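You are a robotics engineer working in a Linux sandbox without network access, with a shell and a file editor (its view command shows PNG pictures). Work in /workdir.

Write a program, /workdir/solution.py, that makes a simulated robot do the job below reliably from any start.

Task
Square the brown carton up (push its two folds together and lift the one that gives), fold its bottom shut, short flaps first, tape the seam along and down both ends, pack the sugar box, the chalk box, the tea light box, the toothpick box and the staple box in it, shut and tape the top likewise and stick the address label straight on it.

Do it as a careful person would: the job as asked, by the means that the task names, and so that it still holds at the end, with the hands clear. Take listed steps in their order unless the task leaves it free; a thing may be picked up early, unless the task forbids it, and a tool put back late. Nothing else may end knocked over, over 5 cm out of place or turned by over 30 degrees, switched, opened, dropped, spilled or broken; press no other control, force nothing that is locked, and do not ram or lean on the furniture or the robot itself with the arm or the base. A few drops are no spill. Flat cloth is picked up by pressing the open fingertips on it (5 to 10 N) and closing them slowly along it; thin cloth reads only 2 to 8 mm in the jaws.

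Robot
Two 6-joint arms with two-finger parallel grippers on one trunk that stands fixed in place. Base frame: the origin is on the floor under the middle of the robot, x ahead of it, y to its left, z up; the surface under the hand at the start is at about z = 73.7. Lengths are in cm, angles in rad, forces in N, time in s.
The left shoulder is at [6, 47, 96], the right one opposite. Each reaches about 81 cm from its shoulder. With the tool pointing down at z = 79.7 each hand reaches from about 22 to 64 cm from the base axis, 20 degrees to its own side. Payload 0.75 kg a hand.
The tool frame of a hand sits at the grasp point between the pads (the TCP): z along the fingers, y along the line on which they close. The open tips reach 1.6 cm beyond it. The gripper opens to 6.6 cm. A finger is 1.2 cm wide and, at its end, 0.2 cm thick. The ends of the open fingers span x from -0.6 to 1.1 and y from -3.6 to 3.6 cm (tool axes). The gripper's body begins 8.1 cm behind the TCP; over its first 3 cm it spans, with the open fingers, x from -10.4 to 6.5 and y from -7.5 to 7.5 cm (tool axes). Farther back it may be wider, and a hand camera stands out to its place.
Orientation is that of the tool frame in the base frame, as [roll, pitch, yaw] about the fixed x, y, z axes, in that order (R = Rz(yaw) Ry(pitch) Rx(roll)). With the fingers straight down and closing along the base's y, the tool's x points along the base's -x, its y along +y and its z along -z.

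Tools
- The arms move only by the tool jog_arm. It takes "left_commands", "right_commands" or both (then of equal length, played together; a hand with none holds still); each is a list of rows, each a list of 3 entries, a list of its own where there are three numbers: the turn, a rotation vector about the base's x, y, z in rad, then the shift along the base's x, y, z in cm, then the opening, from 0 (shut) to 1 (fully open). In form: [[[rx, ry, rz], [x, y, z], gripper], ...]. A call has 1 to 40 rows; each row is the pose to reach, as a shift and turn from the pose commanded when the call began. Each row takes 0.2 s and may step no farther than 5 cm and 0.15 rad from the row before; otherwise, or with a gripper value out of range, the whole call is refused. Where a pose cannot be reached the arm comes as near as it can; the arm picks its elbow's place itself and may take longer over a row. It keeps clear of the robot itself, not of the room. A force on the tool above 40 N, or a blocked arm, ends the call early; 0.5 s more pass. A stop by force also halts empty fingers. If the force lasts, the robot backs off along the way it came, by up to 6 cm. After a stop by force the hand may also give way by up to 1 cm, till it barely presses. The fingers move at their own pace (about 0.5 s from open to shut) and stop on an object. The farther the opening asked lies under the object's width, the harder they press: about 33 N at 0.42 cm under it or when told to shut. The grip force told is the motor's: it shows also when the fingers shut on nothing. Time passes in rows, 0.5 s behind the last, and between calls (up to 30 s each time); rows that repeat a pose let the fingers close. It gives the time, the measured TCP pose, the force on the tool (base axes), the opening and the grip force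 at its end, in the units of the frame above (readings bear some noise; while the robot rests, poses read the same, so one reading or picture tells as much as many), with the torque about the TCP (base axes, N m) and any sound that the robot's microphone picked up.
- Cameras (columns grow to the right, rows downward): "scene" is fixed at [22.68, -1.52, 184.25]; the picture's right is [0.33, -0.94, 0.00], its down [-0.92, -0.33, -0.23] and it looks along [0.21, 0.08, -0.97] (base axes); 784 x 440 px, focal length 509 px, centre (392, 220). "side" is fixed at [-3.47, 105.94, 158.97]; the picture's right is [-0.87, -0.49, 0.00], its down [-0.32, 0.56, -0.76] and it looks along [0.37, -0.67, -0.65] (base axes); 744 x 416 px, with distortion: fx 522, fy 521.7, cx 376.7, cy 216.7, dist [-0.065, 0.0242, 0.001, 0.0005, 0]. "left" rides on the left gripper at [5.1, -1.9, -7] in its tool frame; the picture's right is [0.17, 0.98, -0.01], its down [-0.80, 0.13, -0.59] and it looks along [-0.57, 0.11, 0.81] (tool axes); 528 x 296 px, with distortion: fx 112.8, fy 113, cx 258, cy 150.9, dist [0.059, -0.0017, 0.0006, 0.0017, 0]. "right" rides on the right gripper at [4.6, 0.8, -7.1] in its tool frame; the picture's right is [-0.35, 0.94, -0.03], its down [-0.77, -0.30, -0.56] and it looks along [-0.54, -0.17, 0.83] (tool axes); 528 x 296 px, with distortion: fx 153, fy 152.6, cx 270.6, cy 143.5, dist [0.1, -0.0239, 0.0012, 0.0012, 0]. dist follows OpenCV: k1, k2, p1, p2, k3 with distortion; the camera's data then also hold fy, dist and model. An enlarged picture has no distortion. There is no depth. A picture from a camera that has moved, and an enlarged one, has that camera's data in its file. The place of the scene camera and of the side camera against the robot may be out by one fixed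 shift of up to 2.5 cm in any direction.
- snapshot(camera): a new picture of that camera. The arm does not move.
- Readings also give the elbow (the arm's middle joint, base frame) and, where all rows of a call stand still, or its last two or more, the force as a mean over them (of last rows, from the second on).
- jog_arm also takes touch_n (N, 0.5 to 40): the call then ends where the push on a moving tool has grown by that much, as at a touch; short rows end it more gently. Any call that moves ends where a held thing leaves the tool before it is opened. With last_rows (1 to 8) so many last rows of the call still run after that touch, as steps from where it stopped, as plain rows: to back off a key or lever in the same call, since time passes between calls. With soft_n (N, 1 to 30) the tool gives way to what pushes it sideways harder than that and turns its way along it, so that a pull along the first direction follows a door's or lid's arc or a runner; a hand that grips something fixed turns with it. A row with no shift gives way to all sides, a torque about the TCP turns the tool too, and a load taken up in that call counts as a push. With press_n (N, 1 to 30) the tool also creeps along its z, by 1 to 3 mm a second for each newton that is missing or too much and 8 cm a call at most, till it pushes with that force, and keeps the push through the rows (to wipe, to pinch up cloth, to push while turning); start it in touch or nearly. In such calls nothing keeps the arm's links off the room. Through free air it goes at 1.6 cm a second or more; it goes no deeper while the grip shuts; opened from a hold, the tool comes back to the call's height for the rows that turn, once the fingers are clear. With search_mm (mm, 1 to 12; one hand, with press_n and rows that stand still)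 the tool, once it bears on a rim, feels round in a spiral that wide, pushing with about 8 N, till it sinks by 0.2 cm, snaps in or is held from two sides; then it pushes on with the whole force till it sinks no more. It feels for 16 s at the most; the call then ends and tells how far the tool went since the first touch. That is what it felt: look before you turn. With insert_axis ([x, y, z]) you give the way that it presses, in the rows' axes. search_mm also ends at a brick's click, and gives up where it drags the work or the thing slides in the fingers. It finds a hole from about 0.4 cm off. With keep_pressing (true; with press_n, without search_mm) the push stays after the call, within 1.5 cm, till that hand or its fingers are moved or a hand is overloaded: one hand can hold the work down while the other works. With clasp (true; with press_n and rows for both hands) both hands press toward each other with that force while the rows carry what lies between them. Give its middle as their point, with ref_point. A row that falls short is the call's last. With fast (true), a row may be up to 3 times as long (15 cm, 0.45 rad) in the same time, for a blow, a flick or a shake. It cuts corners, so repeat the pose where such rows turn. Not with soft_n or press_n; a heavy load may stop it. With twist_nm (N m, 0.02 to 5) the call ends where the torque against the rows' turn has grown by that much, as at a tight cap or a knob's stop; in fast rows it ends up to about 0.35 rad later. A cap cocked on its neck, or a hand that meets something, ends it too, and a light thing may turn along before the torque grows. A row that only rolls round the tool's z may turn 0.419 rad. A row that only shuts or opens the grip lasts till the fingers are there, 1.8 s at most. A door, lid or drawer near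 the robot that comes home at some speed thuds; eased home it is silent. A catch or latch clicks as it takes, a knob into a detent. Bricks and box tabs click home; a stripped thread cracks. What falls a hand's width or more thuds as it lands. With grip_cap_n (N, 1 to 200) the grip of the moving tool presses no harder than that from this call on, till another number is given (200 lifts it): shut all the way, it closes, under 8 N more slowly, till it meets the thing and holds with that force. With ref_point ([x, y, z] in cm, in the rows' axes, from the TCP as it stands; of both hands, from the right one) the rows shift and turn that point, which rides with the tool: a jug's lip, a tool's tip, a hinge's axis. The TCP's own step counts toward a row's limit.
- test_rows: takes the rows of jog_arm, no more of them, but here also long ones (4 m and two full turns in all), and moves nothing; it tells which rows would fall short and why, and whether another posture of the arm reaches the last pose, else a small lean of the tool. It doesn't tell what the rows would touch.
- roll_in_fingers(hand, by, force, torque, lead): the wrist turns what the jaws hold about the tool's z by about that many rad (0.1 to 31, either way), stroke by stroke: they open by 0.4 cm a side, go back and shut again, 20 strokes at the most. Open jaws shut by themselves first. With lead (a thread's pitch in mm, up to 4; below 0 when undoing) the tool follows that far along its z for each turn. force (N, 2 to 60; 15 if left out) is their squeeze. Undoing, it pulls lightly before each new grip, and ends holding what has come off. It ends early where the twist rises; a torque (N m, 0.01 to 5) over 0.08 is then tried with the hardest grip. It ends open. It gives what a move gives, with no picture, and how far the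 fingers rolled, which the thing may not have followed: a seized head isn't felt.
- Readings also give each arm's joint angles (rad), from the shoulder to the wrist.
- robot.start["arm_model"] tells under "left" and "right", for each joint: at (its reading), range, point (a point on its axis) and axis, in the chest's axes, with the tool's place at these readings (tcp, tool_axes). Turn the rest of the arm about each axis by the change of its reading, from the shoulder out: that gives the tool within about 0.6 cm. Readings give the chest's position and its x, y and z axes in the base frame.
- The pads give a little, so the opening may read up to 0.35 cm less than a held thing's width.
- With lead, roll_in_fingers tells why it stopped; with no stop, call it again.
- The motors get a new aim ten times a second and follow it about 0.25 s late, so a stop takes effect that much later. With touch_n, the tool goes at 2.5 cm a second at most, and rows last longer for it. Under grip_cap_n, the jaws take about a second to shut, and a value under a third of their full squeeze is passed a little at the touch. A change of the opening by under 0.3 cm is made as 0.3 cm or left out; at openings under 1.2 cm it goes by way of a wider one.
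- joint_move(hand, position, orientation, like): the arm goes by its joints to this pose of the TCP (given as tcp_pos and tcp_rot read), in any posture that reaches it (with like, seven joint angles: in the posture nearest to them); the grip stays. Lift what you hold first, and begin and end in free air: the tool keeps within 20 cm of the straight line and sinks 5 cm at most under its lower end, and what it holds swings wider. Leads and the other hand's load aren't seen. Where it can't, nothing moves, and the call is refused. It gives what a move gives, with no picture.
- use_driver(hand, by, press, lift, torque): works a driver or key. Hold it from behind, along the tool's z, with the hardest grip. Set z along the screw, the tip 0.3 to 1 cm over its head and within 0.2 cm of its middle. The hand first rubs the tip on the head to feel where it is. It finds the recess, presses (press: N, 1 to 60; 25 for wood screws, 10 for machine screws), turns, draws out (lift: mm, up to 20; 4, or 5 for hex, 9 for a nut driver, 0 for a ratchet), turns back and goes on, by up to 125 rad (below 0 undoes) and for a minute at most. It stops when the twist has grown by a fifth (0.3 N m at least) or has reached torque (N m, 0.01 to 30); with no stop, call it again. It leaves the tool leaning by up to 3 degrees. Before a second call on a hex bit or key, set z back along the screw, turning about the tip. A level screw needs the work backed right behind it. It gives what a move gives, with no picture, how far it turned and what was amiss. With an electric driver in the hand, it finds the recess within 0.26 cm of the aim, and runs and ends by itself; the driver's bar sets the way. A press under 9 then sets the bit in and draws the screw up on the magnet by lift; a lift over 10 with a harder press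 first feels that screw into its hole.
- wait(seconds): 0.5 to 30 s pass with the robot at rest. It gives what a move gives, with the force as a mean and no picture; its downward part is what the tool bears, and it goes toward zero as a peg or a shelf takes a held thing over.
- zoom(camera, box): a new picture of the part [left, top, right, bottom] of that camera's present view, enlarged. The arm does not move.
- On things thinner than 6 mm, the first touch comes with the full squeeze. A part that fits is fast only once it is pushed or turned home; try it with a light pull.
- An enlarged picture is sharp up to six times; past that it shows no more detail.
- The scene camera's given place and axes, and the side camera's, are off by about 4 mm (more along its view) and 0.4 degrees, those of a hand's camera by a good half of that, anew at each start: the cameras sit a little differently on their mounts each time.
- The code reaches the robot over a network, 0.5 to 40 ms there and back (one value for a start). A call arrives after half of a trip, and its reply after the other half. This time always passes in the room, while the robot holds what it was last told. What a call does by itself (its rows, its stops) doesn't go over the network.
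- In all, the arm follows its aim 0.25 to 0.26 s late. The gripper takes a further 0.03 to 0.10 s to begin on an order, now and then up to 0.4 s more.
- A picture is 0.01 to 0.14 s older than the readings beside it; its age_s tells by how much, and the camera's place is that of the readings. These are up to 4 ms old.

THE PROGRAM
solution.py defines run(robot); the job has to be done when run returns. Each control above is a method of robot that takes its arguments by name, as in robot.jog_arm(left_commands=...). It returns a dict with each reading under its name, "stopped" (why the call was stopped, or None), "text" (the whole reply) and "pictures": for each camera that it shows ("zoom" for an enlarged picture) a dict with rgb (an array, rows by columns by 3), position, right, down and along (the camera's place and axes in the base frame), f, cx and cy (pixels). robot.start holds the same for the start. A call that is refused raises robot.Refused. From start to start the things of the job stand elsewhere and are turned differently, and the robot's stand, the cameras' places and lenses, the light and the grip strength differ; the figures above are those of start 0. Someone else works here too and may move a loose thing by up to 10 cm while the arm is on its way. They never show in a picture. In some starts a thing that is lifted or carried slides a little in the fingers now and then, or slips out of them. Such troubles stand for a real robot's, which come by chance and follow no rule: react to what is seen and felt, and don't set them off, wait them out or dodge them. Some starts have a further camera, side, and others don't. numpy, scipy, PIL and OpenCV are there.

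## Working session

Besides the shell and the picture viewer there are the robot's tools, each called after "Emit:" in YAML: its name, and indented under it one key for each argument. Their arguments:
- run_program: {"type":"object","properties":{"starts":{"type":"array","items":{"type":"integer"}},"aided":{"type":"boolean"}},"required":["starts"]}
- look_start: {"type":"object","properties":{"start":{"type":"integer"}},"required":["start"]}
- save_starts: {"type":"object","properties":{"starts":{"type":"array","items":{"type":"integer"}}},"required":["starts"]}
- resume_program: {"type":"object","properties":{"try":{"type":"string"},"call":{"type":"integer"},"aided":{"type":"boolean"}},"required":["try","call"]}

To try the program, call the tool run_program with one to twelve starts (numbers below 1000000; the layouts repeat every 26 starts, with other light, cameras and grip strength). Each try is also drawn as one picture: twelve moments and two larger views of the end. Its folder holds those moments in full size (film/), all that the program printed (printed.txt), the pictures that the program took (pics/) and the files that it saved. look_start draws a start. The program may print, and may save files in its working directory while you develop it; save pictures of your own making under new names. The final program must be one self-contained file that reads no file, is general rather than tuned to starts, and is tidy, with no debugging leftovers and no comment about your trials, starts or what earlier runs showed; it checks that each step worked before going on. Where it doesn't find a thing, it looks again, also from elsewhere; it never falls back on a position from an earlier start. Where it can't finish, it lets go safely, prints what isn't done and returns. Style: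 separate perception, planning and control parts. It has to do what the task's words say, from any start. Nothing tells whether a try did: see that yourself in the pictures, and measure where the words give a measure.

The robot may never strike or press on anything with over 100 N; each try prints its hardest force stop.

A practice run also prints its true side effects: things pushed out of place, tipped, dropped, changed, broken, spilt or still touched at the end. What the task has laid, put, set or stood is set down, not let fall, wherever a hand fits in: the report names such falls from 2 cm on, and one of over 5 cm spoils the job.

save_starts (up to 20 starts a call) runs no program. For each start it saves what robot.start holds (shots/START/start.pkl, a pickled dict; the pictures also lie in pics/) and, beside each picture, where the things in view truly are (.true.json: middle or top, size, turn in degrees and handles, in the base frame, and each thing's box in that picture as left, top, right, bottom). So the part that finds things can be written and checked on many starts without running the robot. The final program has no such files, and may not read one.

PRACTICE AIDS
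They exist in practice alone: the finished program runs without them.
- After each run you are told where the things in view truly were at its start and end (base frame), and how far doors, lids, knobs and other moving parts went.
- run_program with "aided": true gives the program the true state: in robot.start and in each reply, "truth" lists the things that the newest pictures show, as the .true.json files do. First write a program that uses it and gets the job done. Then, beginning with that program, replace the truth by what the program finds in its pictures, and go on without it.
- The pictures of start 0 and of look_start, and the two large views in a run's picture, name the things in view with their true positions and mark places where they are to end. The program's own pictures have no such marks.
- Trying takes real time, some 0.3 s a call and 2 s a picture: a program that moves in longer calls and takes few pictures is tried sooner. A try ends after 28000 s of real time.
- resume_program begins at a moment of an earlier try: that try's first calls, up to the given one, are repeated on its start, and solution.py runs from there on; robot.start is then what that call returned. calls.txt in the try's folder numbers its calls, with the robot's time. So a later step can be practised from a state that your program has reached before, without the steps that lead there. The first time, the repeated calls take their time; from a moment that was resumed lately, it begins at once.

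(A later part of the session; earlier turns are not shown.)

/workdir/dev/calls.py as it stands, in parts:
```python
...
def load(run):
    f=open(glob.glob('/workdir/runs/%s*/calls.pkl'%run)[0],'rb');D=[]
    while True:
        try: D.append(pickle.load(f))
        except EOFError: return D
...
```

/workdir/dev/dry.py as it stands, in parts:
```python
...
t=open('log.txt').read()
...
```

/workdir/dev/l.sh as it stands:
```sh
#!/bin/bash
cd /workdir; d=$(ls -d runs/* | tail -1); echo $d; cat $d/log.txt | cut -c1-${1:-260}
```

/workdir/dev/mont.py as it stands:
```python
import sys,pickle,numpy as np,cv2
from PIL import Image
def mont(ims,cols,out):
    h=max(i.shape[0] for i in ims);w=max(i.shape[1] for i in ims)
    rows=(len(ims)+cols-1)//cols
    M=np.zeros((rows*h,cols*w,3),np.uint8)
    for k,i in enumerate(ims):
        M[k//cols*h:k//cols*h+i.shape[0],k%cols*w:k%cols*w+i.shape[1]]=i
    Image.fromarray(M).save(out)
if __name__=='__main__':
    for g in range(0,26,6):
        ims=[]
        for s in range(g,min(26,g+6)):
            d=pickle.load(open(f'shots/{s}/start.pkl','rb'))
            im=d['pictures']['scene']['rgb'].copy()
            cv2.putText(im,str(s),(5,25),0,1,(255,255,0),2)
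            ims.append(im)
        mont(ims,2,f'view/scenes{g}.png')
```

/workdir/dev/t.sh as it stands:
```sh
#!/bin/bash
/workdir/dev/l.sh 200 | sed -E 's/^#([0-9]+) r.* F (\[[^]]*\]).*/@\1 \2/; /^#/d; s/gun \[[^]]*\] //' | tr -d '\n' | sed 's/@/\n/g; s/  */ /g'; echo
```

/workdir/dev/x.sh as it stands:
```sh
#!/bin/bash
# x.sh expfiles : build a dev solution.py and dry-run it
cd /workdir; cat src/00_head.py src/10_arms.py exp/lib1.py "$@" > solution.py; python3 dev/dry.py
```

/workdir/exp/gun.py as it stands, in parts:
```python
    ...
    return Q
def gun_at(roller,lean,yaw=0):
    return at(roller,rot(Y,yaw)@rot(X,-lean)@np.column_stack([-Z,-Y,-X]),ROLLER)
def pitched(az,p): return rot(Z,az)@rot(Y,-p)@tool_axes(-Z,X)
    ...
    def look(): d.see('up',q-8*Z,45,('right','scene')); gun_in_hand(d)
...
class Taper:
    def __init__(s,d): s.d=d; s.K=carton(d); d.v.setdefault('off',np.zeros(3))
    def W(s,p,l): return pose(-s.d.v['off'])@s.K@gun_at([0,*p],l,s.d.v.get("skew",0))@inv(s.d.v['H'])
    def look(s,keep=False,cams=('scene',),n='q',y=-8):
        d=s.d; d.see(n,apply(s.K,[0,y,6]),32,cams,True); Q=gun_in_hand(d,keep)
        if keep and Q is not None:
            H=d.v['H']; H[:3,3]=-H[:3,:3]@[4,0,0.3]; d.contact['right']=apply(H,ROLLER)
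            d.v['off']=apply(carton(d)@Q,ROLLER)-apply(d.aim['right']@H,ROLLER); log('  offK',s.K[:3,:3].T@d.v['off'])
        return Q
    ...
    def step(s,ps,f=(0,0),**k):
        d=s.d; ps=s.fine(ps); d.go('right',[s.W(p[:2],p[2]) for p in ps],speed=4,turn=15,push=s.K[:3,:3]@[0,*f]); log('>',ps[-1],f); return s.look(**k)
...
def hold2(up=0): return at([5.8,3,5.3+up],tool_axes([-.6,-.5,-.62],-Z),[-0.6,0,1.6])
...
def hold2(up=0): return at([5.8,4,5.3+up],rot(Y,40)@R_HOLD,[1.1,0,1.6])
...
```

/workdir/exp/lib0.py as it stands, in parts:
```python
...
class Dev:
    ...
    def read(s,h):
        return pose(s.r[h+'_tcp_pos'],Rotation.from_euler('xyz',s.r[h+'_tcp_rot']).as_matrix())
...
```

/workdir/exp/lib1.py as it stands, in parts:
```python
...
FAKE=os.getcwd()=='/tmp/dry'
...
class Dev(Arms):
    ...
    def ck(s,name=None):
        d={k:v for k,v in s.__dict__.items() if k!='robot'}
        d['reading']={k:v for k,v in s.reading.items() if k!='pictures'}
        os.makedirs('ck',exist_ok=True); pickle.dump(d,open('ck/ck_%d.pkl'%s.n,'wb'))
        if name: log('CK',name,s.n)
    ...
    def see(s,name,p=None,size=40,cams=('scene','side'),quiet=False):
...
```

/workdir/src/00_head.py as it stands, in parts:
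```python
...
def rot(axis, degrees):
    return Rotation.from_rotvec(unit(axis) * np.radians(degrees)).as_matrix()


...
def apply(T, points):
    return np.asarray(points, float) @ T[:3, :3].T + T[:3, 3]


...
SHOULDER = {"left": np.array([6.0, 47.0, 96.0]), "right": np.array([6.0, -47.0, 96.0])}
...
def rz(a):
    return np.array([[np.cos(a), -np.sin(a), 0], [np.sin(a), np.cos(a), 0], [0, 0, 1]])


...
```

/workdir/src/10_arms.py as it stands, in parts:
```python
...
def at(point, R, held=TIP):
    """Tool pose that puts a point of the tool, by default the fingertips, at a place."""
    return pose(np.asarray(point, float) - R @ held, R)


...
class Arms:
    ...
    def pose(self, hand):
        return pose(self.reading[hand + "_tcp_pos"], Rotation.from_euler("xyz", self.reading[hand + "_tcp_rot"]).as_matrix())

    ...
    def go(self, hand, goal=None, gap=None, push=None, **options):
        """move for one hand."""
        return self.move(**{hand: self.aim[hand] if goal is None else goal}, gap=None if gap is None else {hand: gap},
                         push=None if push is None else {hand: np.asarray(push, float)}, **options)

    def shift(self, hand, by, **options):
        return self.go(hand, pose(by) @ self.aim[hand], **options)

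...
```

Emit:
resume_program:
  try: "059_start8"
  call: 160
  aided: true

```text
start 8: the program ran to its end; ended at 277 s after 20 calls; force stops 0; side effects: tape gun is still touched; picture: runs/067_start8/film.png
truly, at the start (base frame, cm): brown carton middle [35.6, 12.9, 73.4], turned -95.0 degrees; sugar box middle [36.2, 35.0, 75.0], turned 71.0 degrees; brown carton inside top [31.1, 13.2, 81.0], turned -95.0 degrees; chalk box middle [64.1, 14.6, 74.3], turned -6.0 degrees; tea light box middle [54.4, 24.1, 74.9], turned -22.0 degrees; toothpick box middle [67.4, 27.3, 74.9], turned 80.0 degrees; staple box middle [48.9, 48.4, 74.5], turned 83.0 degrees; address label middle [35.0, -40.8, 80.7], turned -79.0 degrees; brown carton back bottom flap middle [25.5, -1.4, 74.3], turned to 0.0 degrees (shut 90.0, open 0.0); brown carton back wall middle [34.4, -2.1, 74.3], turned to 178.0 degrees (shut 90.0, open 0.0); brown carton front bottom flap middle [26.7, 13.6, 73.4], turned to 0.0 degrees (shut 90.0, open 0.0); brown carton back top flap middle [43.3, -2.8, 74.3], turned to 0.0 degrees (shut 90.0, open 0.0); brown carton left bottom flap middle [27.3, 16.5, 74.0], turned to 0.0 degrees (shut 90.0, open 0.0); brown carton left wall middle [35.8, 15.9, 74.0], turned to 2.0 degrees (shut 90.0, open 0.0); brown carton front top flap middle [44.4, 12.2, 73.4], turned to 0.0 degrees (shut 90.0, open 0.0); brown carton left top flap middle [44.3, 15.2, 74.0], turned to 0.0 degrees (shut 90.0, open 0.0)
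truly, at the end (base frame, cm): brown carton middle [41.0, -13.4, 85.8], turned -42.0 degrees; sugar box middle [36.2, 35.0, 75.0], turned 71.0 degrees; brown carton inside top [46.2, -7.7, 90.3], turned -42.0 degrees; chalk box middle [64.1, 14.6, 74.3], turned -6.0 degrees; tea light box middle [54.4, 24.1, 74.9], turned -22.0 degrees; toothpick box middle [67.4, 27.3, 74.9], turned 80.0 degrees; staple box middle [48.9, 48.4, 74.5], turned 83.0 degrees; address label middle [35.0, -40.8, 80.7], turned -79.0 degrees; red tape gun middle [22.6, 15.7, 97.4], turned -46.0 degrees; brown carton left wall middle [38.5, -0.6, 85.8], turned to 88.5 degrees (shut 90.0, open 0.0); brown carton left bottom flap middle [41.2, -3.2, 90.5], turned to 90.0 degrees (shut 90.0, open 0.0); brown carton left top flap middle [38.5, -0.6, 77.3], turned to -0.0 degrees (shut 90.0, open 0.0); brown carton front bottom flap middle [43.6, -10.5, 90.9], turned to 90.2 degrees (shut 90.0, open 0.0); brown carton back bottom flap middle [49.1, -5.1, 90.9], turned to 90.3 degrees (shut 90.0, open 0.0); brown carton back wall middle [51.7, -2.3, 85.8], turned to 91.5 degrees (shut 90.0, open 0.0)
truly, parts that move: brown carton back bottom flap turns from 90 (shut) to 0 (open) degrees: 0 at the start, 0 to 90.3 on the way, 90.3 at the end; brown carton back wall turns from 90 (shut) to 0 (open) degrees: 178 at the start, 91.5 to 178 on the way, 91.5 at the end; brown carton front bottom flap turns from 90 (shut) to 0 (open) degrees: 0 at the start, 0 to 90.2 on the way, 90.2 at the end; brown carton back top flap turns from 90 (shut) to 0 (open) degrees: 0 at the start, 0 to 0.4 on the way, 0.4 at the end; brown carton left bottom flap turns from 90 (shut) to 0 (open) degrees: 0 at the start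, 0 to 90 on the way, 90 at the end; brown carton left wall turns from 90 (shut) to 0 (open) degrees: 2 at the start, 2 to 88.5 on the way, 88.5 at the end; brown carton front top flap turns from 90 (shut) to 0 (open) degrees: 0 at the start, 0 to 0 on the way, 0 at the end; brown carton left top flap turns from 90 (shut) to 0 (open) degrees: 0 at the start, 0 to 0 on the way, -0 at the end
```

```bash
cd /workdir && dev/t.sh | sed -E 's/[a-z]{2}=[-0-9.]+ //g'; dev/v.py c=3 s=0.8 g=0.7 'v*_t_*'
```

```text
runs/067_start8
161 [ 0 1 -10]> (12.8, 1.0, 88.0) (0, 0) rel 102 twist -0 rollerK [-0.4 12.3 0.6] lean 87 side 12 yaw 1 offK [ 0.16 -1.57 -1.12]
166 [ 0 2 -9]> (15.0, 1.0, 75.0) (0, 0) rel 102 twist 0 rollerK [-0.1 15. 0.9] lean 74 side 8 yaw 1
168 [-1 -2 -6]> (17.5, 1.0, 70.0) (0, 0) rel 102 twist 0 rollerK [ 0.1 17.7 1.1] lean 68 side 8 yaw 0
170 [ 1 2 -8]> (18.5, 1.0, 65.0) (0, 0) rel 102 twist -0 rollerK [ 0.3 18.7 1. ] lean 64 side 7 yaw 1
172 [ 0 -6 -3] ['heard: snap']> (19.5, 1.0, 65.0) (0, 0) rel 102 twist -0 rollerK [ 0.1 20. 0.8] lean 63 side 8 yaw 0
174 [ 0 -6 -3]> (20.5, 1.0, 65.0) (0, 0) rel 102 twist 0 rollerK [ 0.1 20.9 0.9] lean 63 side 8 yaw 0
176 [ 0 -8 -2]> (21.5, 1.0, 65.0) (0, 0) rel 102 twist 0 rollerK [ 0.2 21.9 0.9] lean 64 side 8 yaw -0
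178 [ 0 -8 -2]> (22.5, 1.0, 65.0) (0, 0) rel 102 twist -0 rollerK [ 0.1 22.8 0.8] lean 64 side 8 yaw -0 rel 102 twist -0 rollerK [ 0.1 22.8 0.8] lean 64 side 8 yaw -0
/workdir/runs/067_start8 3
```

View /workdir/view/a.png

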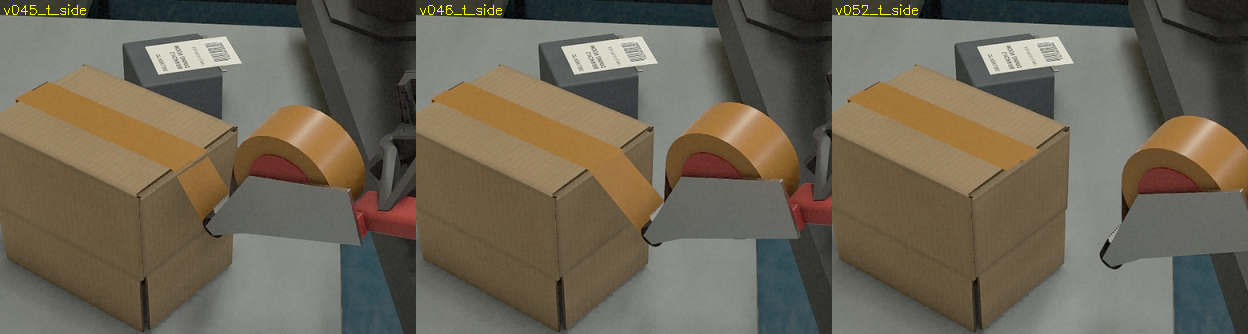

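```bash
cd /workdir; for r in 056 057 060 061; do echo == $r; grep -A14 '^def main' runs/${r}_*/solution.py | cut -c1-190 | tail -13; cat runs/${r}_*/log.txt | cut -c1-200| sed -E 's/^#([0-9]+) r.* F (\[[^]]*\]).*/@\1/; /^#/d; s/gun \[[^]]*\] //; s/twist [-0-9]+ //; s/side.*//; /^>/d; /==/d' | tr -d '\n' | sed 's/  */ /g'; echo; done
```

```text
== 056
    t.step([(11,7.6,14),(12,8,30)])
    d.shift('left',3*Z,push=0*Z,speed=5)
    d.go('left',[K@hold2(3),K@hold2(1)],gap=3); d.go('left',K@hold2(-0.2),push=-13*Z,speed=4); d.state()
    S=pose(-15.5*K[:3,1])
    d.move(S@d.aim['left'],S@d.aim['right'],push={'left':-13*Z-5*K[:3,1]},speed=5); d.go('left',push=-15*Z); d.state('slid')
    t.K=S@K if FAKE else carton(d)
    t.step([(14,7,60),(14,3,86),(13.3,2.5,86)],keep=True,**V); d.ck('side')
    for y in (12.6,12.2,11.8,11.4,11.0):
        t.step([(y,2.5,86)],(0,0))
        if 'rip' in d.reading['text']: break
    t.step([(y,0.5,86)],(-3,0),**V); d.ck('down')
    for l in (70,60,50): t.step([(12.6,0.5,l)])
    t.look(**V)
@135 rel 102 rollerK [-0.2 12.2 7.5] lean 29 @140 ['heard: snap']@142@143 rel 101 rollerK [ 0. 12.1 0.8] lean 85 offK [ 0.55 -2.25 -2.32]CK @145 rel 101 rollerK [ 0.4 12.8 3.3] lean 84 @147 rel 101 rollerK [ 0.1 12.4 2.6] lean 85 @149 rel 101 rollerK [-0.1 11.8 1.6] lean 86 @151 rel 101 rollerK [ 0.1 11.8 0.9] lean 86 @153 rel 101 rollerK [ 0.6 11.8 0.2] lean 86 @155 rel 101 rollerK [ 1.8 11.9 -0.3] lean 85 CK down 156@157 stopped in row 8 (right hand): the arm was blocked; the commanded pose is now the measured [] rel 101 rollerK [ 1.9 12.9 -4.4] lean 71 @159 stopped in row 8 (right hand): the arm was blocked; the commanded pose is now the measured [] rel 101 rollerK [ 1.7 13.1 -5.4] lean 69 @161 stopped in row 7 (right hand): the arm was blocked (hand on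 the robot's body); the command [] rel 101 rollerK [ 1.8 13.3 -6.8] lean 65 rel 101 rollerK [ 1.8 13.4 -6.9] lean 65 
== 057
def main(robot):
    d=Dev(robot,('056',139)); t=Taper(d); V=dict(cams=('side',),n='t',y=8); K=t.K
    for _ in range(3):
        bear(d,'left',17); S=pose(-5.7*K[:3,1])
        d.move(S@d.aim['left'],S@d.aim['right'],push={'left':-13*Z-5*K[:3,1]},speed=5); d.state()
    d.go('left',push=-13*Z); bear(d,'left',17); d.state('slid')
    t.K=S@S@S@K if FAKE else carton(d)
    t.step([(14,7,60),(13.6,5,80),(13.6,1.5,84)],**V); d.ck('side')
    for i in range(8):
        d.go('right',pose(SHOULDER['right'],rz(-0.6/65))@pose(-SHOULDER['right'])@d.aim['right']); t.look()
        if 'rip' in d.reading['text'] or FAKE: break
    t.look(**V); d.ck('stuck')
    d.shift('right',-1.5*Z,speed=3); t.look(**V); d.ck('down')
@146@149 ['heard: snap']@153 ['heard: rip']@163 ['heard: snap']@164 rel 102 rollerK [-0.2 13.1 0.5] lean 83 CK @166 rel 102 rollerK [ 0.2 12.6 0.6] lean 83 @168 rel 102 rollerK [ 0.4 12.2 0.6] lean 83 @170 rel 102 rollerK [ 0.4 11.8 0.6] lean 82 @172 rel 102 rollerK [ 0.3 11.8 0.6] lean 82 @174 rel 102 rollerK [ 0.4 11.8 0.6] lean 82 @176 rel 102 rollerK [ 0.3 11.9 0.7] lean 82 @178 rel 102 rollerK [ 0.5 11.9 0.6] lean 82 @180 rel 103 rollerK [ 0.6 11.9 0.6] lean 81 rel 103 rollerK [ 0.6 11.9 0.6] lean 81 CK stuck 182@183 rel 102 rollerK [ 0.7 12.2 -0.2] lean 82 CK down 184
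== 060
def main(robot):
    d=Dev(robot,('058',151)); t=Taper(d); V=dict(cams=('side',),n='t',y=8)
    if FAKE: t.K=pose([46.2,-7.7,85.8],rot(Z,48))
    d.v['skew']=7
    for l,z,v in ((98,4.6,0.4),(86,1.2,5),(78,4.4,5),(68,1.2,5),(90,4.6,0.4)):
        t.step([(14.5,d.v['at'][1],d.v['at'][2]),(14.5,5.5,l),(13.2,z,l)]); n=0.45 if v<1 else 1.0
        for i in range(10 if v<1 else 3):
            d.go('right',pose(SHOULDER['right'],rz(-n/65))@pose(-SHOULDER['right'])@d.aim['right'],speed=v*1.2)
            if 'rip' in d.reading['text'] or FAKE: break
        log('KEEP',l,v,'steps',i+1,d.reading['right_force'],d.reading['text'].partition('heard')[2][:20]); t.look()
    t.look(**V)
@152 rel 102 rollerK [-0.4 12.3 4. ] lean 96 @154@155@156@157@158@159@160 ['heard: rip']KEEP 98 0.4 steps 7 [-3.8, -0.9, -2.2] : rip rel 101 rollerK [-0.2 11.8 3.9] lean 97 @162 rel 102 rollerK [-0.4 12.9 0.5] lean 84 @164@165@166 ['heard: rip']KEEP 86 5 steps 3 [-3.0, -1.1, -2.8] : rip rel 102 rollerK [-0.2 11.8 0.3] lean 84 @168 rel 101 rollerK [-0.1 13. 3.7] lean 76 @170@171@172KEEP 78 5 steps 3 [-2.0, 7.1, -6.7] rel 101 rollerK [ 0. 11.8 3.4] lean 75 @174 rel 101 rollerK [-0.3 13.3 0.1] lean 65 @176@177@178KEEP 68 5 steps 3 [-1.0, 2.0, -2.8] rel 101 rollerK [ 0. 11.8 -0.3] lean 64 @180 rel 101 rollerK [-0.2 12.8 3.3] lean 86 @182@183@184 ['heard: rip']KEEP 90 0.4 steps 3 [-1.0, -3.3, -2.7] : rip rel 101 rollerK [-0.1 11.8 3.2] lean 86 rel 101 rollerK [-0.1 11.8 3.2] lean 86 
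== 061
def main(robot):
    d=Dev(robot,('058',151)); t=Taper(d)
    if FAKE: t.K=pose([46.2,-7.7,85.8],rot(Z,48))
    for l,z,sk in ((66,3.8,7),(76,2.8,7),(84,1.8,0),(84,0.8,7),(93,0.3,7)):
        d.v['skew']=sk
        t.step([(15,5,l),(13.0,z,l)])
        for i in range(4):
            d.go('right',pose(SHOULDER['right'],rz(-0.8/65))@pose(-SHOULDER['right'])@d.aim['right'],speed=1)
            if 'rip' in d.reading['text'] or FAKE: break
        log('KEEP',l,'steps',i+1,d.reading['right_force'],d.reading['text'].partition('heard')[2][:20]); t.look()
        t.step([(17,z,l)]); d.see('t',apply(t.K,[0,11,2]),16,('side',),True)
@152 rel 102 rollerK [-0.5 12.8 3.1] lean 65 @154@155@156@157KEEP 66 steps 4 [0.0, 8.0, -8.2] rel 101 rollerK [-0.2 11.8 1.8] lean 60 @159 rel 101 rollerK [-0.3 17.8 2.1] lean 60 @162 rel 101 rollerK [-0.3 13.1 1. ] lean 71 @164@165@166@167KEEP 76 steps 4 [-3.0, 0.4, -3.3] rel 101 rollerK [-0.3 11.8 0.2] lean 69 @169 rel 101 rollerK [-0.2 17.6 0.6] lean 70 @172 rel 101 rollerK [-0.2 12.8 -0.2] lean 78 @174@175@176@177KEEP 84 steps 4 [-1.7, 0.1, -2.7] rel 102 rollerK [-0.1 11.8 -0.7] lean 77 @179 rel 101 rollerK [ 0.1 17. -0.4] lean 77 @182 rel 97 rollerK [ 0.9 13.1 -2.1] lean 75 @184@185@186@187KEEP 84 steps 4 [-2.5, -0.3, -1.9] rel 96 rollerK [ 1. 11.9 -2.7] lean 75 @189 ['heard: snap'] rel 96 rollerK [ 1.1 17.2 -2.3] lean 75 @192 rel 99 rollerK [ 0.9 12.3 1.3] lean 95 @194@195@196@197KEEP 93 steps 4 [-6.7, 0.1, 7.7] rel 96 rollerK [ 1.1 13. -2.9] lean 82 @199 rel 98 rollerK [ 1.5 14.8 1.3] lean 94 
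```

```bash
cd /workdir
cat >> exp/gun.py <<'E'
def yawed(d,cm,h='right'): return pose(SHOULDER[h],rz(-cm/65))@pose(-SHOULDER[h])
E
cat > exp/e31.py <<'E'
def main(robot):
    d=Dev(robot,('058',151)); t=Taper(d)
    if FAKE: t.K=pose([46.2,-7.7,85.8],rot(Z,48))
    d.v['skew']=4
    t.step([(14,5.5,90),(13.4,5,97)],keep=True)
    for over in (1.5,3.5):
        t.step([(14.5,6.5,90),(13,6,97),(13,4.9,97)])
        for i in range(6):
            d.go('right',yawed(d,0.6)@d.aim['right'])
            if 'rip' in d.reading['text'] or FAKE: break
        t.look()
        d.go('right',yawed(d,over)@d.aim['right'],speed=3); t.look()
        for i in range(3): d.shift('right',-1.3*Z,speed=1.5); t.look()
        d.ck('down')
        d.go('right',yawed(d,-over-2.5)@d.aim['right'],speed=3)
        t.step([(17,2,75)]); d.see('t',apply(t.K,[0,12,2]),20,('side',),True)
E
dev/x.sh exp/sq.py exp/turn.py exp/fold.py exp/gun.py exp/e31.py
```

```text
DRY call 160 right 1.2 rail platform 4 / 5
DRY call 162 right -0.1 rail platform 4 / 5
DRY call 164 right -1.4 rail platform 4 / 5
DRY call 166 right -1.4 rail platform 0 / 7
DRY call 167 right -0.6 rail platform 0 / 13
DRY call 176 right 1.2 rail platform 4 / 5
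DRY call 178 right -0.1 rail platform 4 / 5
DRY call 180 right -1.3 rail platform 4 / 5
DRY call 182 right -1.4 rail platform 0 / 10
DRY call 183 right -0.6 rail platform 0 / 13
DRY ok
```

Emit:
resume_program:
  try: "058_start8"
  call: 151
  aided: true

```text
start 8: the program ran to its end; ended at 271 s after 20 calls; force stops 0; side effects: branch carton back bottom is still touched; tape gun is still touched; picture: runs/068_start8/film.png
truly, at the start (base frame, cm): brown carton middle [35.6, 12.9, 73.4], turned -95.0 degrees; sugar box middle [36.2, 35.0, 75.0], turned 71.0 degrees; brown carton inside top [31.1, 13.2, 81.0], turned -95.0 degrees; chalk box middle [64.1, 14.6, 74.3], turned -6.0 degrees; tea light box middle [54.4, 24.1, 74.9], turned -22.0 degrees; toothpick box middle [67.4, 27.3, 74.9], turned 80.0 degrees; staple box middle [48.9, 48.4, 74.5], turned 83.0 degrees; address label middle [35.0, -40.8, 80.7], turned -79.0 degrees; brown carton back bottom flap middle [25.5, -1.4, 74.3], turned to 0.0 degrees (shut 90.0, open 0.0); brown carton back wall middle [34.4, -2.1, 74.3], turned to 178.0 degrees (shut 90.0, open 0.0); brown carton front bottom flap middle [26.7, 13.6, 73.4], turned to 0.0 degrees (shut 90.0, open 0.0); brown carton back top flap middle [43.3, -2.8, 74.3], turned to 0.0 degrees (shut 90.0, open 0.0); brown carton left bottom flap middle [27.3, 16.5, 74.0], turned to 0.0 degrees (shut 90.0, open 0.0); brown carton left wall middle [35.8, 15.9, 74.0], turned to 2.0 degrees (shut 90.0, open 0.0); brown carton front top flap middle [44.4, 12.2, 73.4], turned to 0.0 degrees (shut 90.0, open 0.0); brown carton left top flap middle [44.3, 15.2, 74.0], turned to 0.0 degrees (shut 90.0, open 0.0)
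truly, at the end (base frame, cm): brown carton middle [41.0, -13.4, 85.8], turned -42.0 degrees; sugar box middle [36.2, 35.0, 75.0], turned 71.0 degrees; brown carton inside top [46.2, -7.7, 90.3], turned -42.0 degrees; chalk box middle [64.1, 14.6, 74.3], turned -6.0 degrees; tea light box middle [54.4, 24.1, 74.9], turned -22.0 degrees; toothpick box middle [67.4, 27.3, 74.9], turned 80.0 degrees; staple box middle [48.9, 48.4, 74.5], turned 83.0 degrees; address label middle [35.0, -40.8, 80.7], turned -79.0 degrees; brown carton back bottom flap middle [49.1, -5.1, 90.9], turned to 90.3 degrees (shut 90.0, open 0.0); brown carton back wall middle [51.6, -2.3, 85.8], turned to 91.5 degrees (shut 90.0, open 0.0); red tape gun middle [29.9, 9.9, 92.7], turned -47.0 degrees; brown carton left bottom flap middle [41.2, -3.2, 90.5], turned to 90.0 degrees (shut 90.0, open 0.0); brown carton left wall middle [38.5, -0.6, 85.8], turned to 88.5 degrees (shut 90.0, open 0.0); brown carton front bottom flap middle [43.6, -10.5, 90.9], turned to 90.2 degrees (shut 90.0, open 0.0); brown carton right bottom flap middle [51.4, -12.4, 90.5], turned to 90.0 degrees (shut 90.0, open 0.0); brown carton back top flap middle [51.6, -2.3, 77.0], turned to 0.4 degrees (shut 90.0, open 0.0)
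truly, parts that move: brown carton back bottom flap turns from 90 (shut) to 0 (open) degrees: 0 at the start, 0 to 90.3 on the way, 90.3 at the end; brown carton back wall turns from 90 (shut) to 0 (open) degrees: 178 at the start, 91.5 to 178 on the way, 91.5 at the end; brown carton front bottom flap turns from 90 (shut) to 0 (open) degrees: 0 at the start, 0 to 90.2 on the way, 90.2 at the end; brown carton back top flap turns from 90 (shut) to 0 (open) degrees: 0 at the start, 0 to 0.4 on the way, 0.4 at the end; brown carton left bottom flap turns from 90 (shut) to 0 (open) degrees: 0 at the start, 0 to 90 on the way, 90 at the end; brown carton left wall turns from 90 (shut) to 0 (open) degrees: 2 at the start, 2 to 88.5 on the way, 88.5 at the end; brown carton front top flap turns from 90 (shut) to 0 (open) degrees: 0 at the start, 0 to 0 on the way, 0 at the end; brown carton left top flap turns from 90 (shut) to 0 (open) degrees: 0 at the start, 0 to 0 on the way, 0 at the end
```

```bash
cd /workdir && dev/t.sh | sed -E 's/[a-z]{2}=[-0-9.]+ //g'; dev/v.py c=3 s=0.7 g=0.7 'v*_t_*'
```

```text
runs/068_start8
152 [ 0 0 -3]> (13.4, 5.0, 97.0) (0, 0) rel 102 twist -0 rollerK [-0.3 12.9 4.2] lean 95 side 10 yaw 2 offK [ 0.48 -1.59 -1.45]
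154 [ 0 1 -1]> (13.0, 4.9, 97.0) (0, 0) rel 102 twist 0 rollerK [-0. 12.6 5.4] lean 96 side 4 yaw 0
156 [ 0 -2 -2]
157 [-1 0 -3]
158 [-1 1 -3]
159 [-1 2 -2]
160 [-1 1 -3]
161 [-2 0 0] rel 102 twist 0 rollerK [ 0.7 10.8 6. ] lean 99 side 4 yaw 1
163 [ 0 0 -1] rel 102 twist 1 rollerK [0.8 8.3 6.5] lean 100 side 4 yaw 5
165 [-1 -4 2] rel 102 twist 2 rollerK [0.8 8.3 6.4] lean 102 side 3 yaw 5
167 [ 0 -4 3] ['heard: rip'] rel 103 twist 4 rollerK [0.7 8.4 6.4] lean 104 side 2 yaw 6
169 [-1 -4 2] rel 103 twist 7 rollerK [0.8 8.5 6.4] lean 108 side 2 yaw 6CK down 170
171 [-1 -4 3] ["right hand out of reach, approached as far as the arm can: row 2 (row 2: the arm would meet the robot's body; short by 0.8 cm and 0.017 rad)", 'heard: rip']File " [('main', 564), ('go', 253), ('move', 299), ('move', 230), ('play', 247)] <run_path>.Halt: an arm fell short of its pose
/workdir/runs/068_start8 0
```

View /workdir/view/a.png

```text
The path /workdir/view/a.png does not exist. Please provide a valid path.
```

```bash
cd /workdir && cat > exp/e31.py <<'E'
def main(robot):
    d=Dev(robot,('058',151)); t=Taper(d)
    if FAKE: t.K=pose([46.2,-7.7,85.8],rot(Z,48))
    d.v['skew']=4
    t.step([(14,6.5,86),(13.4,5,88)],keep=True)
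    for over in (3.2,5):
        t.step([(14.5,6.5,85),(12.8,5.5,88),(12.8,4.0,88)])
        d.go('right',yawed(d,over/2)@d.aim['right'],speed=2); t.look()
        d.go('right',yawed(d,over/2)@d.aim['right'],speed=2); t.look()
        for i in range(3): d.shift('right',-1.1*Z,speed=1.5); t.look()
        d.ck('down')
        d.go('right',yawed(d,-over-2)@d.aim['right'],speed=3)
        t.step([(17,2,75)]); d.see('t',apply(t.K,[0,12,2]),20,('side',),True)
E
dev/x.sh exp/sq.py exp/turn.py exp/fold.py exp/gun.py exp/e31.py
```

```text
DRY call 164 right 1.2 rail platform 3 / 4
DRY call 166 right 1.2 rail platform 0 / 9
DRY call 174 arms 3.0 cam roll 6 / 7
DRY call 176 arms 2.9 cam roll 3 / 4
DRY call 178 arms 2.9 cam roll 0 / 4
DRY call 180 arms 2.9 cam roll 0 / 4
DRY call 180 right 1.3 rail platform 3 / 4
DRY call 182 arms 3.2 cam roll 0 / 12
DRY call 182 right 1.2 rail platform 2 / 12
DRY ok
```

Emit:
resume_program:
  try: "058_start8"
  call: 151
  aided: true

```text
start 8: the program ran to its end; ended at 288 s after 34 calls; force stops 0; side effects: branch carton back bottom is still touched; tape gun is still touched; picture: runs/069_start8/film.png
truly, at the start (base frame, cm): brown carton middle [35.6, 12.9, 73.4], turned -95.0 degrees; sugar box middle [36.2, 35.0, 75.0], turned 71.0 degrees; brown carton inside top [31.1, 13.2, 81.0], turned -95.0 degrees; chalk box middle [64.1, 14.6, 74.3], turned -6.0 degrees; tea light box middle [54.4, 24.1, 74.9], turned -22.0 degrees; toothpick box middle [67.4, 27.3, 74.9], turned 80.0 degrees; staple box middle [48.9, 48.4, 74.5], turned 83.0 degrees; address label middle [35.0, -40.8, 80.7], turned -79.0 degrees; brown carton back bottom flap middle [25.5, -1.4, 74.3], turned to 0.0 degrees (shut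 90.0, open 0.0); brown carton back wall middle [34.4, -2.1, 74.3], turned to 178.0 degrees (shut 90.0, open 0.0); brown carton front bottom flap middle [26.7, 13.6, 73.4], turned to 0.0 degrees (shut 90.0, open 0.0); brown carton back top flap middle [43.3, -2.8, 74.3], turned to 0.0 degrees (shut 90.0, open 0.0); brown carton left bottom flap middle [27.3, 16.5, 74.0], turned to 0.0 degrees (shut 90.0, open 0.0); brown carton left wall middle [35.8, 15.9, 74.0], turned to 2.0 degrees (shut 90.0, open 0.0); brown carton front top flap middle [44.4, 12.2, 73.4], turned to 0.0 degrees (shut 90.0, open 0.0); brown carton left top flap middle [44.3, 15.2, 74.0], turned to 0.0 degrees (shut 90.0, open 0.0)
truly, at the end (base frame, cm): brown carton middle [41.1, -13.5, 85.8], turned -42.0 degrees; sugar box middle [36.2, 35.0, 75.0], turned 71.0 degrees; brown carton inside top [46.3, -7.8, 90.3], turned -42.0 degrees; chalk box middle [64.1, 14.6, 74.3], turned -6.0 degrees; tea light box middle [54.4, 24.1, 74.9], turned -22.0 degrees; toothpick box middle [67.4, 27.3, 74.9], turned 80.0 degrees; staple box middle [48.9, 48.4, 74.5], turned 83.0 degrees; address label middle [35.0, -40.8, 80.7], turned -79.0 degrees; brown carton back bottom flap middle [49.1, -5.1, 90.9], turned to 90.3 degrees (shut 90.0, open 0.0); brown carton back wall middle [51.7, -2.3, 85.8], turned to 91.4 degrees (shut 90.0, open 0.0); red tape gun middle [24.7, 12.7, 96.6], turned -44.0 degrees; brown carton left bottom flap middle [41.3, -3.3, 90.5], turned to 90.0 degrees (shut 90.0, open 0.0); brown carton left wall middle [38.5, -0.7, 85.8], turned to 88.6 degrees (shut 90.0, open 0.0); brown carton front bottom flap middle [43.7, -10.6, 90.9], turned to 90.2 degrees (shut 90.0, open 0.0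); brown carton right bottom flap middle [51.6, -12.4, 90.5], turned to 90.0 degrees (shut 90.0, open 0.0); brown carton back top flap middle [51.7, -2.3, 77.0], turned to 0.5 degrees (shut 90.0, open 0.0)
truly, parts that move: brown carton back bottom flap turns from 90 (shut) to 0 (open) degrees: 0 at the start, 0 to 90.3 on the way, 90.3 at the end; brown carton back wall turns from 90 (shut) to 0 (open) degrees: 178 at the start, 91.4 to 178 on the way, 91.4 at the end; brown carton front bottom flap turns from 90 (shut) to 0 (open) degrees: 0 at the start, 0 to 90.2 on the way, 90.2 at the end; brown carton back top flap turns from 90 (shut) to 0 (open) degrees: 0 at the start, 0 to 0.5 on the way, 0.5 at the end; brown carton left bottom flap turns from 90 (shut) to 0 (open) degrees: 0 at the start, 0 to 90 on the way, 90 at the end; brown carton left wall turns from 90 (shut) to 0 (open) degrees: 2 at the start, 2 to 88.6 on the way, 88.6 at the end; brown carton front top flap turns from 90 (shut) to 0 (open) degrees: 0 at the start, 0 to 0 on the way, 0 at the end; brown carton left top flap turns from 90 (shut) to 0 (open) degrees: 0 at the start, 0 to 0 on the way, 0 at the end
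```

```bash
cd /workdir && dev/t.sh | sed -E 's/[a-z]{2}=[-0-9.]+ //g'; dev/v.py c=3 s=0.7 g=0.7 'v*_t_*'
```

```text
runs/069_start8
152 [ 0 0 -2]> (13.4, 5.0, 88.0) (0, 0) rel 102 twist -0 rollerK [-0.4 12.8 4.2] lean 87 side 9 yaw 2 offK [ 0.37 -1.64 -1.5 ]
154 [ 0 1 -1]> (12.8, 4.0, 88.0) (0, 0) rel 102 twist 0 rollerK [ 0.1 12.7 4.3] lean 87 side 5 yaw 0
156 [-1 1 -3] rel 102 twist 0 rollerK [ 0.2 11.8 4. ] lean 87 side 5 yaw 1
158 [-3 2 -3] rel 102 twist 0 rollerK [ 0.2 11.9 3.9] lean 86 side 5 yaw 1
160 [-2 3 -1] ['heard: rip'] rel 103 twist -0 rollerK [ 0. 11.8 3.4] lean 86 side 5 yaw 2
162 [-3 2 -2] ['heard: rip'] rel 103 twist -0 rollerK [-0.1 11.8 2.1] lean 86 side 5 yaw 2
164 [-4 -1 -1] ['heard: rip'] rel 103 twist -0 rollerK [-0. 11.8 0.9] lean 86 side 5 yaw 2CK down 165
166 [ 0 -4 -2]
167 [ 0 -4 -4]> (17.0, 2.0, 75.0) (0, 0) rel 103 twist -0 rollerK [-0.1 17.4 2.5] lean 73 side 4 yaw 1
170 [ 0 0 -1]> (12.8, 4.0, 88.0) (0, 0) rel 103 twist -0 rollerK [-0.4 12.6 4.2] lean 86 side 5 yaw 1
172 [-3 -1 -2] rel 103 twist -0 rollerK [-0.2 11.8 3.8] lean 86 side 5 yaw 2
174 [-4 -2 -1] ['heard: rip, rip'] rel 102 twist -7 rollerK [ 0. 11.8 1.4] lean 79 side 7 yaw 2
176 [-5 2 0] rel 102 twist -8 rollerK [ 0.1 11.8 0.5] lean 78 side 7 yaw 2
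178 [-4 0 -1] rel 102 twist -8 rollerK [ 0.3 11.8 -1. ] lean 77 side 6 yaw 1
180 [-4 -2 -2] rel 102 twist -9 rollerK [ 0.2 11.8 -2.1] lean 77 side 6 yaw 1CK down 181
182 [-1 -3 -1]
183 [ 0 -4 -3]> (17.0, 2.0, 75.0) (0, 0) rel 102 twist -9 rollerK [-0.1 19. 0.1] lean 65 side 5 yaw -0
/workdir/runs/069_start8 2
```

View /workdir/view/a.png

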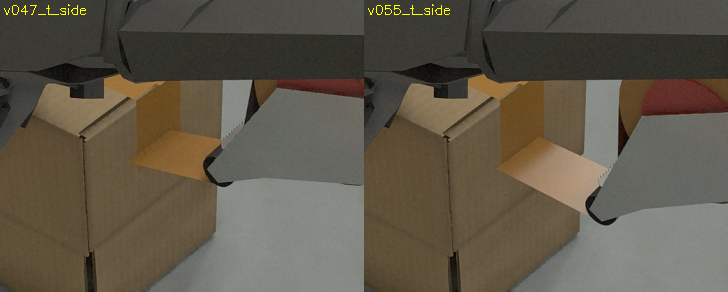

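```bash
cd /workdir && cat > /tmp/m.py <<'E'
import pickle,numpy as np,cv2,glob,sys
exec(open('/workdir/src/00_head.py').read())
from PIL import Image
ims=[]
for f in sorted(glob.glob('/workdir/runs/069*/v*_t_side.pkl'))+sorted(glob.glob('/workdir/runs/067*/v*_t_side.pkl'))[1:2]:
    pic,r,tr=pickle.load(open(f,'rb')); K=pose([46.25,-7.75,85.85],rot(Z,48)); im=(255*(pic['rgb']/255.)**0.7).astype('uint8').copy()
    def P(p):
        d=apply(K,p)-pic['position']; z=d@pic['along']; return np.array([pic['cx']+pic['f']*d@pic['right']/z,pic['cy']+pic['f']*d@pic['down']/z])
    c=P([2,10.8,2]); s=np.linalg.norm(P([2,10.8,2])-P([2,10.8,3])); k=22/s
    im=cv2.warpAffine(im,np.array([[k,0,200-k*c[0]],[0,k,160-k*c[1]]]),(400,320),flags=cv2.INTER_CUBIC)
    Q=lambda p:tuple(((P(p)-c)*k+[200,160]).astype(int).tolist())
    for z in (5.25,4,3,2,1,0,-4.65):
        for x in (2.6,7.5): cv2.circle(im,Q([x,10.8,z]),1,(0,0,255),-1)
    ims.append(im)
Image.fromarray(np.hstack(ims)).save('/workdir/view/a.png')
E
python3 /tmp/m.py
```

```text
(no output)
```

View /workdir/view/a.png

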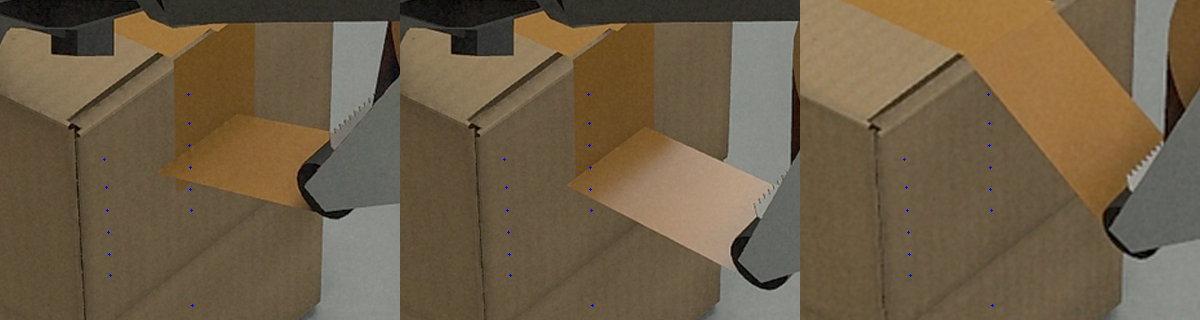

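```bash
cd /workdir && for r in 055 058 054 053; do echo == $r; cat runs/${r}_*/log.txt | cut -c1-200| sed -E 's/^#([0-9]+) r.* F (\[[^]]*\]).*/@\1\2/; /^#/d; s/gun \[[^]]*\] //; s/rel [0-9]+ twist/t/; s/rollerK//; s/side.*//; /^>/d; /==/d; /offK/d; s/heard: //' | tr -d '\n' | sed 's/  */ /g; s/@COND/\nCOND/g' | cut -c1-1700; echo; done
```

```text
== 055

COND 14 1@131[ 1 1 -3] t -0 [-0.4 -8.2 7.3] lean 13 @133[-1 -3 1] ['snap, rip']@134[-2 -5 -3] t 0 [ 0.4 -1.1 6.4] lean 14 
COND 14 2.5@136[ 0 1 -3] t 0 [ 0.2 -8. 7.4] lean 13 @138[0 0 2]@139[-2 -5 -2] t -0 [ 0.1 -1.1 6.4] lean 13 
COND 0 5@141[ 0 1 -2] t -0 [ 0.3 -8. 7.8] lean -1 @143[1 0 2]@144[-2 -5 2] ['rip, rip'] t -0 [ 0.4 -1. 6.4] lean -1 
COND -12 5@146[ 0 0 -2] t 0 [ 0.2 -8.1 6.9] lean -12 @148[-4 -4 1] ['snap, rip']@149[-3 -2 0] ['rip'] t -0 [-0.8 -0.8 6.4] lean -13 
COND -22 5@151[ 0 0 -2] t -0 [ 0.1 -8. 7.6] lean -22 @153[0 0 0] ['rip']@154[-1 -2 -2] ['rip'] t -2 [-0.3 -0.3 6.5] lean -25 
COND -30 5@156[ 0 1 -1] t -0 [ 0. -8. 7.4] lean -29 @158[ 0 -1 2] ['snap, rip']@159[ 3 3 -2] ['rip'] t -1 [-0.1 -0.6 6.5] lean -32 
COND 30 5@161[ 0 0 -2] ['rip'] t -1 [-0.5 -7.3 7.6] lean 28 @163[-1 0 3] ['rip']@164[-1 -4 0] ['rip'] t -0 [-0.1 -2.1 6.4] lean 32 
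COND 42 4@166[ 1 2 -1] ['snap'] t -0 [-0.2 -8.4 7. ] lean 42 @168[-1 -1 0]@169[-1 -6 -2] t -0 [ 0.2 -1.4 6.4] lean 42 
COND 55 4@171[ 1 2 -3] t -0 [-0.2 -8. 7.4] lean 54 @173[0 1 0]@174[-1 -5 -1] t 0 [ 0.1 -1.3 6.4] lean 55 t 0 [ 0.1 -1.3 6.4] lean 55 

== 058
@131[ 0 1 -8] t 0 [-0.2 -0.7 7.8] lean 8 @137[-5 -3 -2]@143[ 5 4 -6] t 0 [-0.1 -0.4 7.2] lean 9 CK held 144@145[-4 -3 0] t 0 [-0. -0.4 6.4] lean 9 @147[-3 -4 0] ['rip, rip, rip'] t 0 [-0. 9.8 6.4] lean 10 @149[-1 -6 -1]@150[ 0 -4 -2] t 0 [-0.1 13.1 2. ] lean 82 CK @152[ 0 -3 -2] t 0 [-0.1 12.3 2. ] lean 82 @154[-1 -3 -3] t 0 [ 0. 11.8 2. ] lean 82 @156[-2 -4 -2] t 0 [ 0. 11.8 2. ] lean 82 @158[-4 -4 -2] t 0 [ 0.1 11.8 2. ] lean 82 @160[-4 -1 -2] t -3 [ 0.4 11.8 1. ] lean 78 @162[-3 0 -2] t -8 [ 0.8 11.7 -0.8] lean 73 @164[-5 -1 -3] t -13 [ 1. 11.8 -2.4] lean 68 @166[-5 -3 -2] t -14 [ 1. 11.8 -2.8] lean 66 @168[-4 -1 -2] t -16 [ 1.3 11.8 -3.6] lean 63 t -16 [ 1.3 11.8 -3.6] lean 63 CK stuck 170@171[-5 -1 -1] ['snap'] t -17 [ 1.2 11.8 -5.1] lean 63 CK down 172

== 054
@131[ 0 -5 2] ['rip, rip'] t 0 [-0. 3.1 6.4] lean 14 @133[ 0 -5 2] ['rip, rip'] t 1 [0.1 9.5 6.4] lean 15 CK end 134@135[ 1 -8 -4] t 0 [-0.2 13.1 3.5] lean 60 CK @137[ -2 20 -13] t -4 [-0.1 11.8 1.2] lean 58 @139[ -1 17 -12] t -7 [ 0.5 11.8 0.4] lean 54 @141[-1 1 -2] t -7 [ 0.9 11.8 -0.5] lean 53 CK down 142@143[ 0 8 -7] t -7 [ 0.5 14.4 -0. ] lean 41 @145[-1 9 -8] t -8 [ 0.2 15. 0.4] lean 31 @147[ 0 9 -6] t -7 [ 0.4 15. 0.9] lean 22 @149[ 1 7 -7] t -8 [ 0.6 15.4 1.5] lean 11 @151[-1 2 -8] t -7 [ 0.5 17.2 8.7] lean 3 

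== 053
@104[-4 -1 -2] t 1 [ 0. -13.3 1.9] lean -70 CK wall 105@106[ 7 -1 -10] ['rip'] t 1 [ 0.2 -12.2 1.8] lean -70 @108[ 8 -1 -9] t 2 [ 0.2 -12.2 1.7] lean -70 @110[ 6 -4 -8] t 2 [ 0.2 -12.2 1.7] lean -70 @112[ 6 -7 -8] t 2 [ 0.2 -12.2 1.7] lean -70 @114[10 -3 -9] t 9 [ 0.3 -12.1 1.9] lean -61 @116[ 1 1 -9]@117[ 0 0 -7] t 0 [-0. -9.3 7.6] lean 12 @119[0 1 4] ['rip'] t 0 [ -0.5 -10. 6.4] lean 13 @121[-1 -4 2] ['rip'] t -0 [-0.5 -8. 6.4] lean 14 CK top 123@124[-1 -4 2] ['rip'] t 1 [-0.2 -5. 6.4] lean 15 @126[-2 -5 -2] ['rip'] t 0 [-0.2 -1.7 6.4] lean 14 @128[ 0 1 -7] t 0 [0.1 0.9 8. ] lean 13 
```

```bash
cd /workdir
python3 - <<'E'
s=open('/workdir/exp/gun.py').read()
s=s.replace("def gun_at(roller,lean,yaw=0):\n    return at(roller,rot(Y,yaw)@","def gun_at(roller,lean,skew=0,cant=0):\n    return at(roller,rot(Z,cant)@rot(Y,skew)@").replace('s.d.v.get("skew",0))','s.d.v.get("skew",0),s.d.v.get("cant",0))')
open('/workdir/exp/gun.py','w').write(s)
E
cat > exp/e31.py <<'E'
def main(robot):
    d=Dev(robot,('058',151)); t=Taper(d)
    if FAKE: t.K=pose([46.2,-7.7,85.8],rot(Z,48))
    K=t.K; d.v['cant']=7
    t.step([(14,5,75)])
    d.shift('left',2*Z,push=0*Z,speed=5); d.go('left',K@pose(-6*Y)@hold2(1)); d.go('left',K@pose(-6*Y)@hold2(-0.3),push=-15*Z,speed=4)
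    t.step([(13.4,4.5,55)],keep=True)
    t.step([(12.6,4,55)])
    for i in range(2): d.go('right',yawed(d,1.0)@d.aim['right'],speed=2); t.look()
    for i in range(4): d.go('right',pose(-1.0*Z)@yawed(d,0.3)@d.aim['right'],speed=1.5); t.look()
    t.step([(17,2,60)]); d.see('t',apply(t.K,[0,12,2]),20,('side',),True)
E
dev/x.sh exp/sq.py exp/turn.py exp/fold.py exp/gun.py exp/e31.py
```

```text
DRY call 155 left margin -0.08 [-0.66  1.14  0.27 -0.69  1.24 -0.03]
DRY call 156 left margin -0.03 [-0.66  1.11  0.32 -0.7   1.22 -0.02]
DRY ok
```

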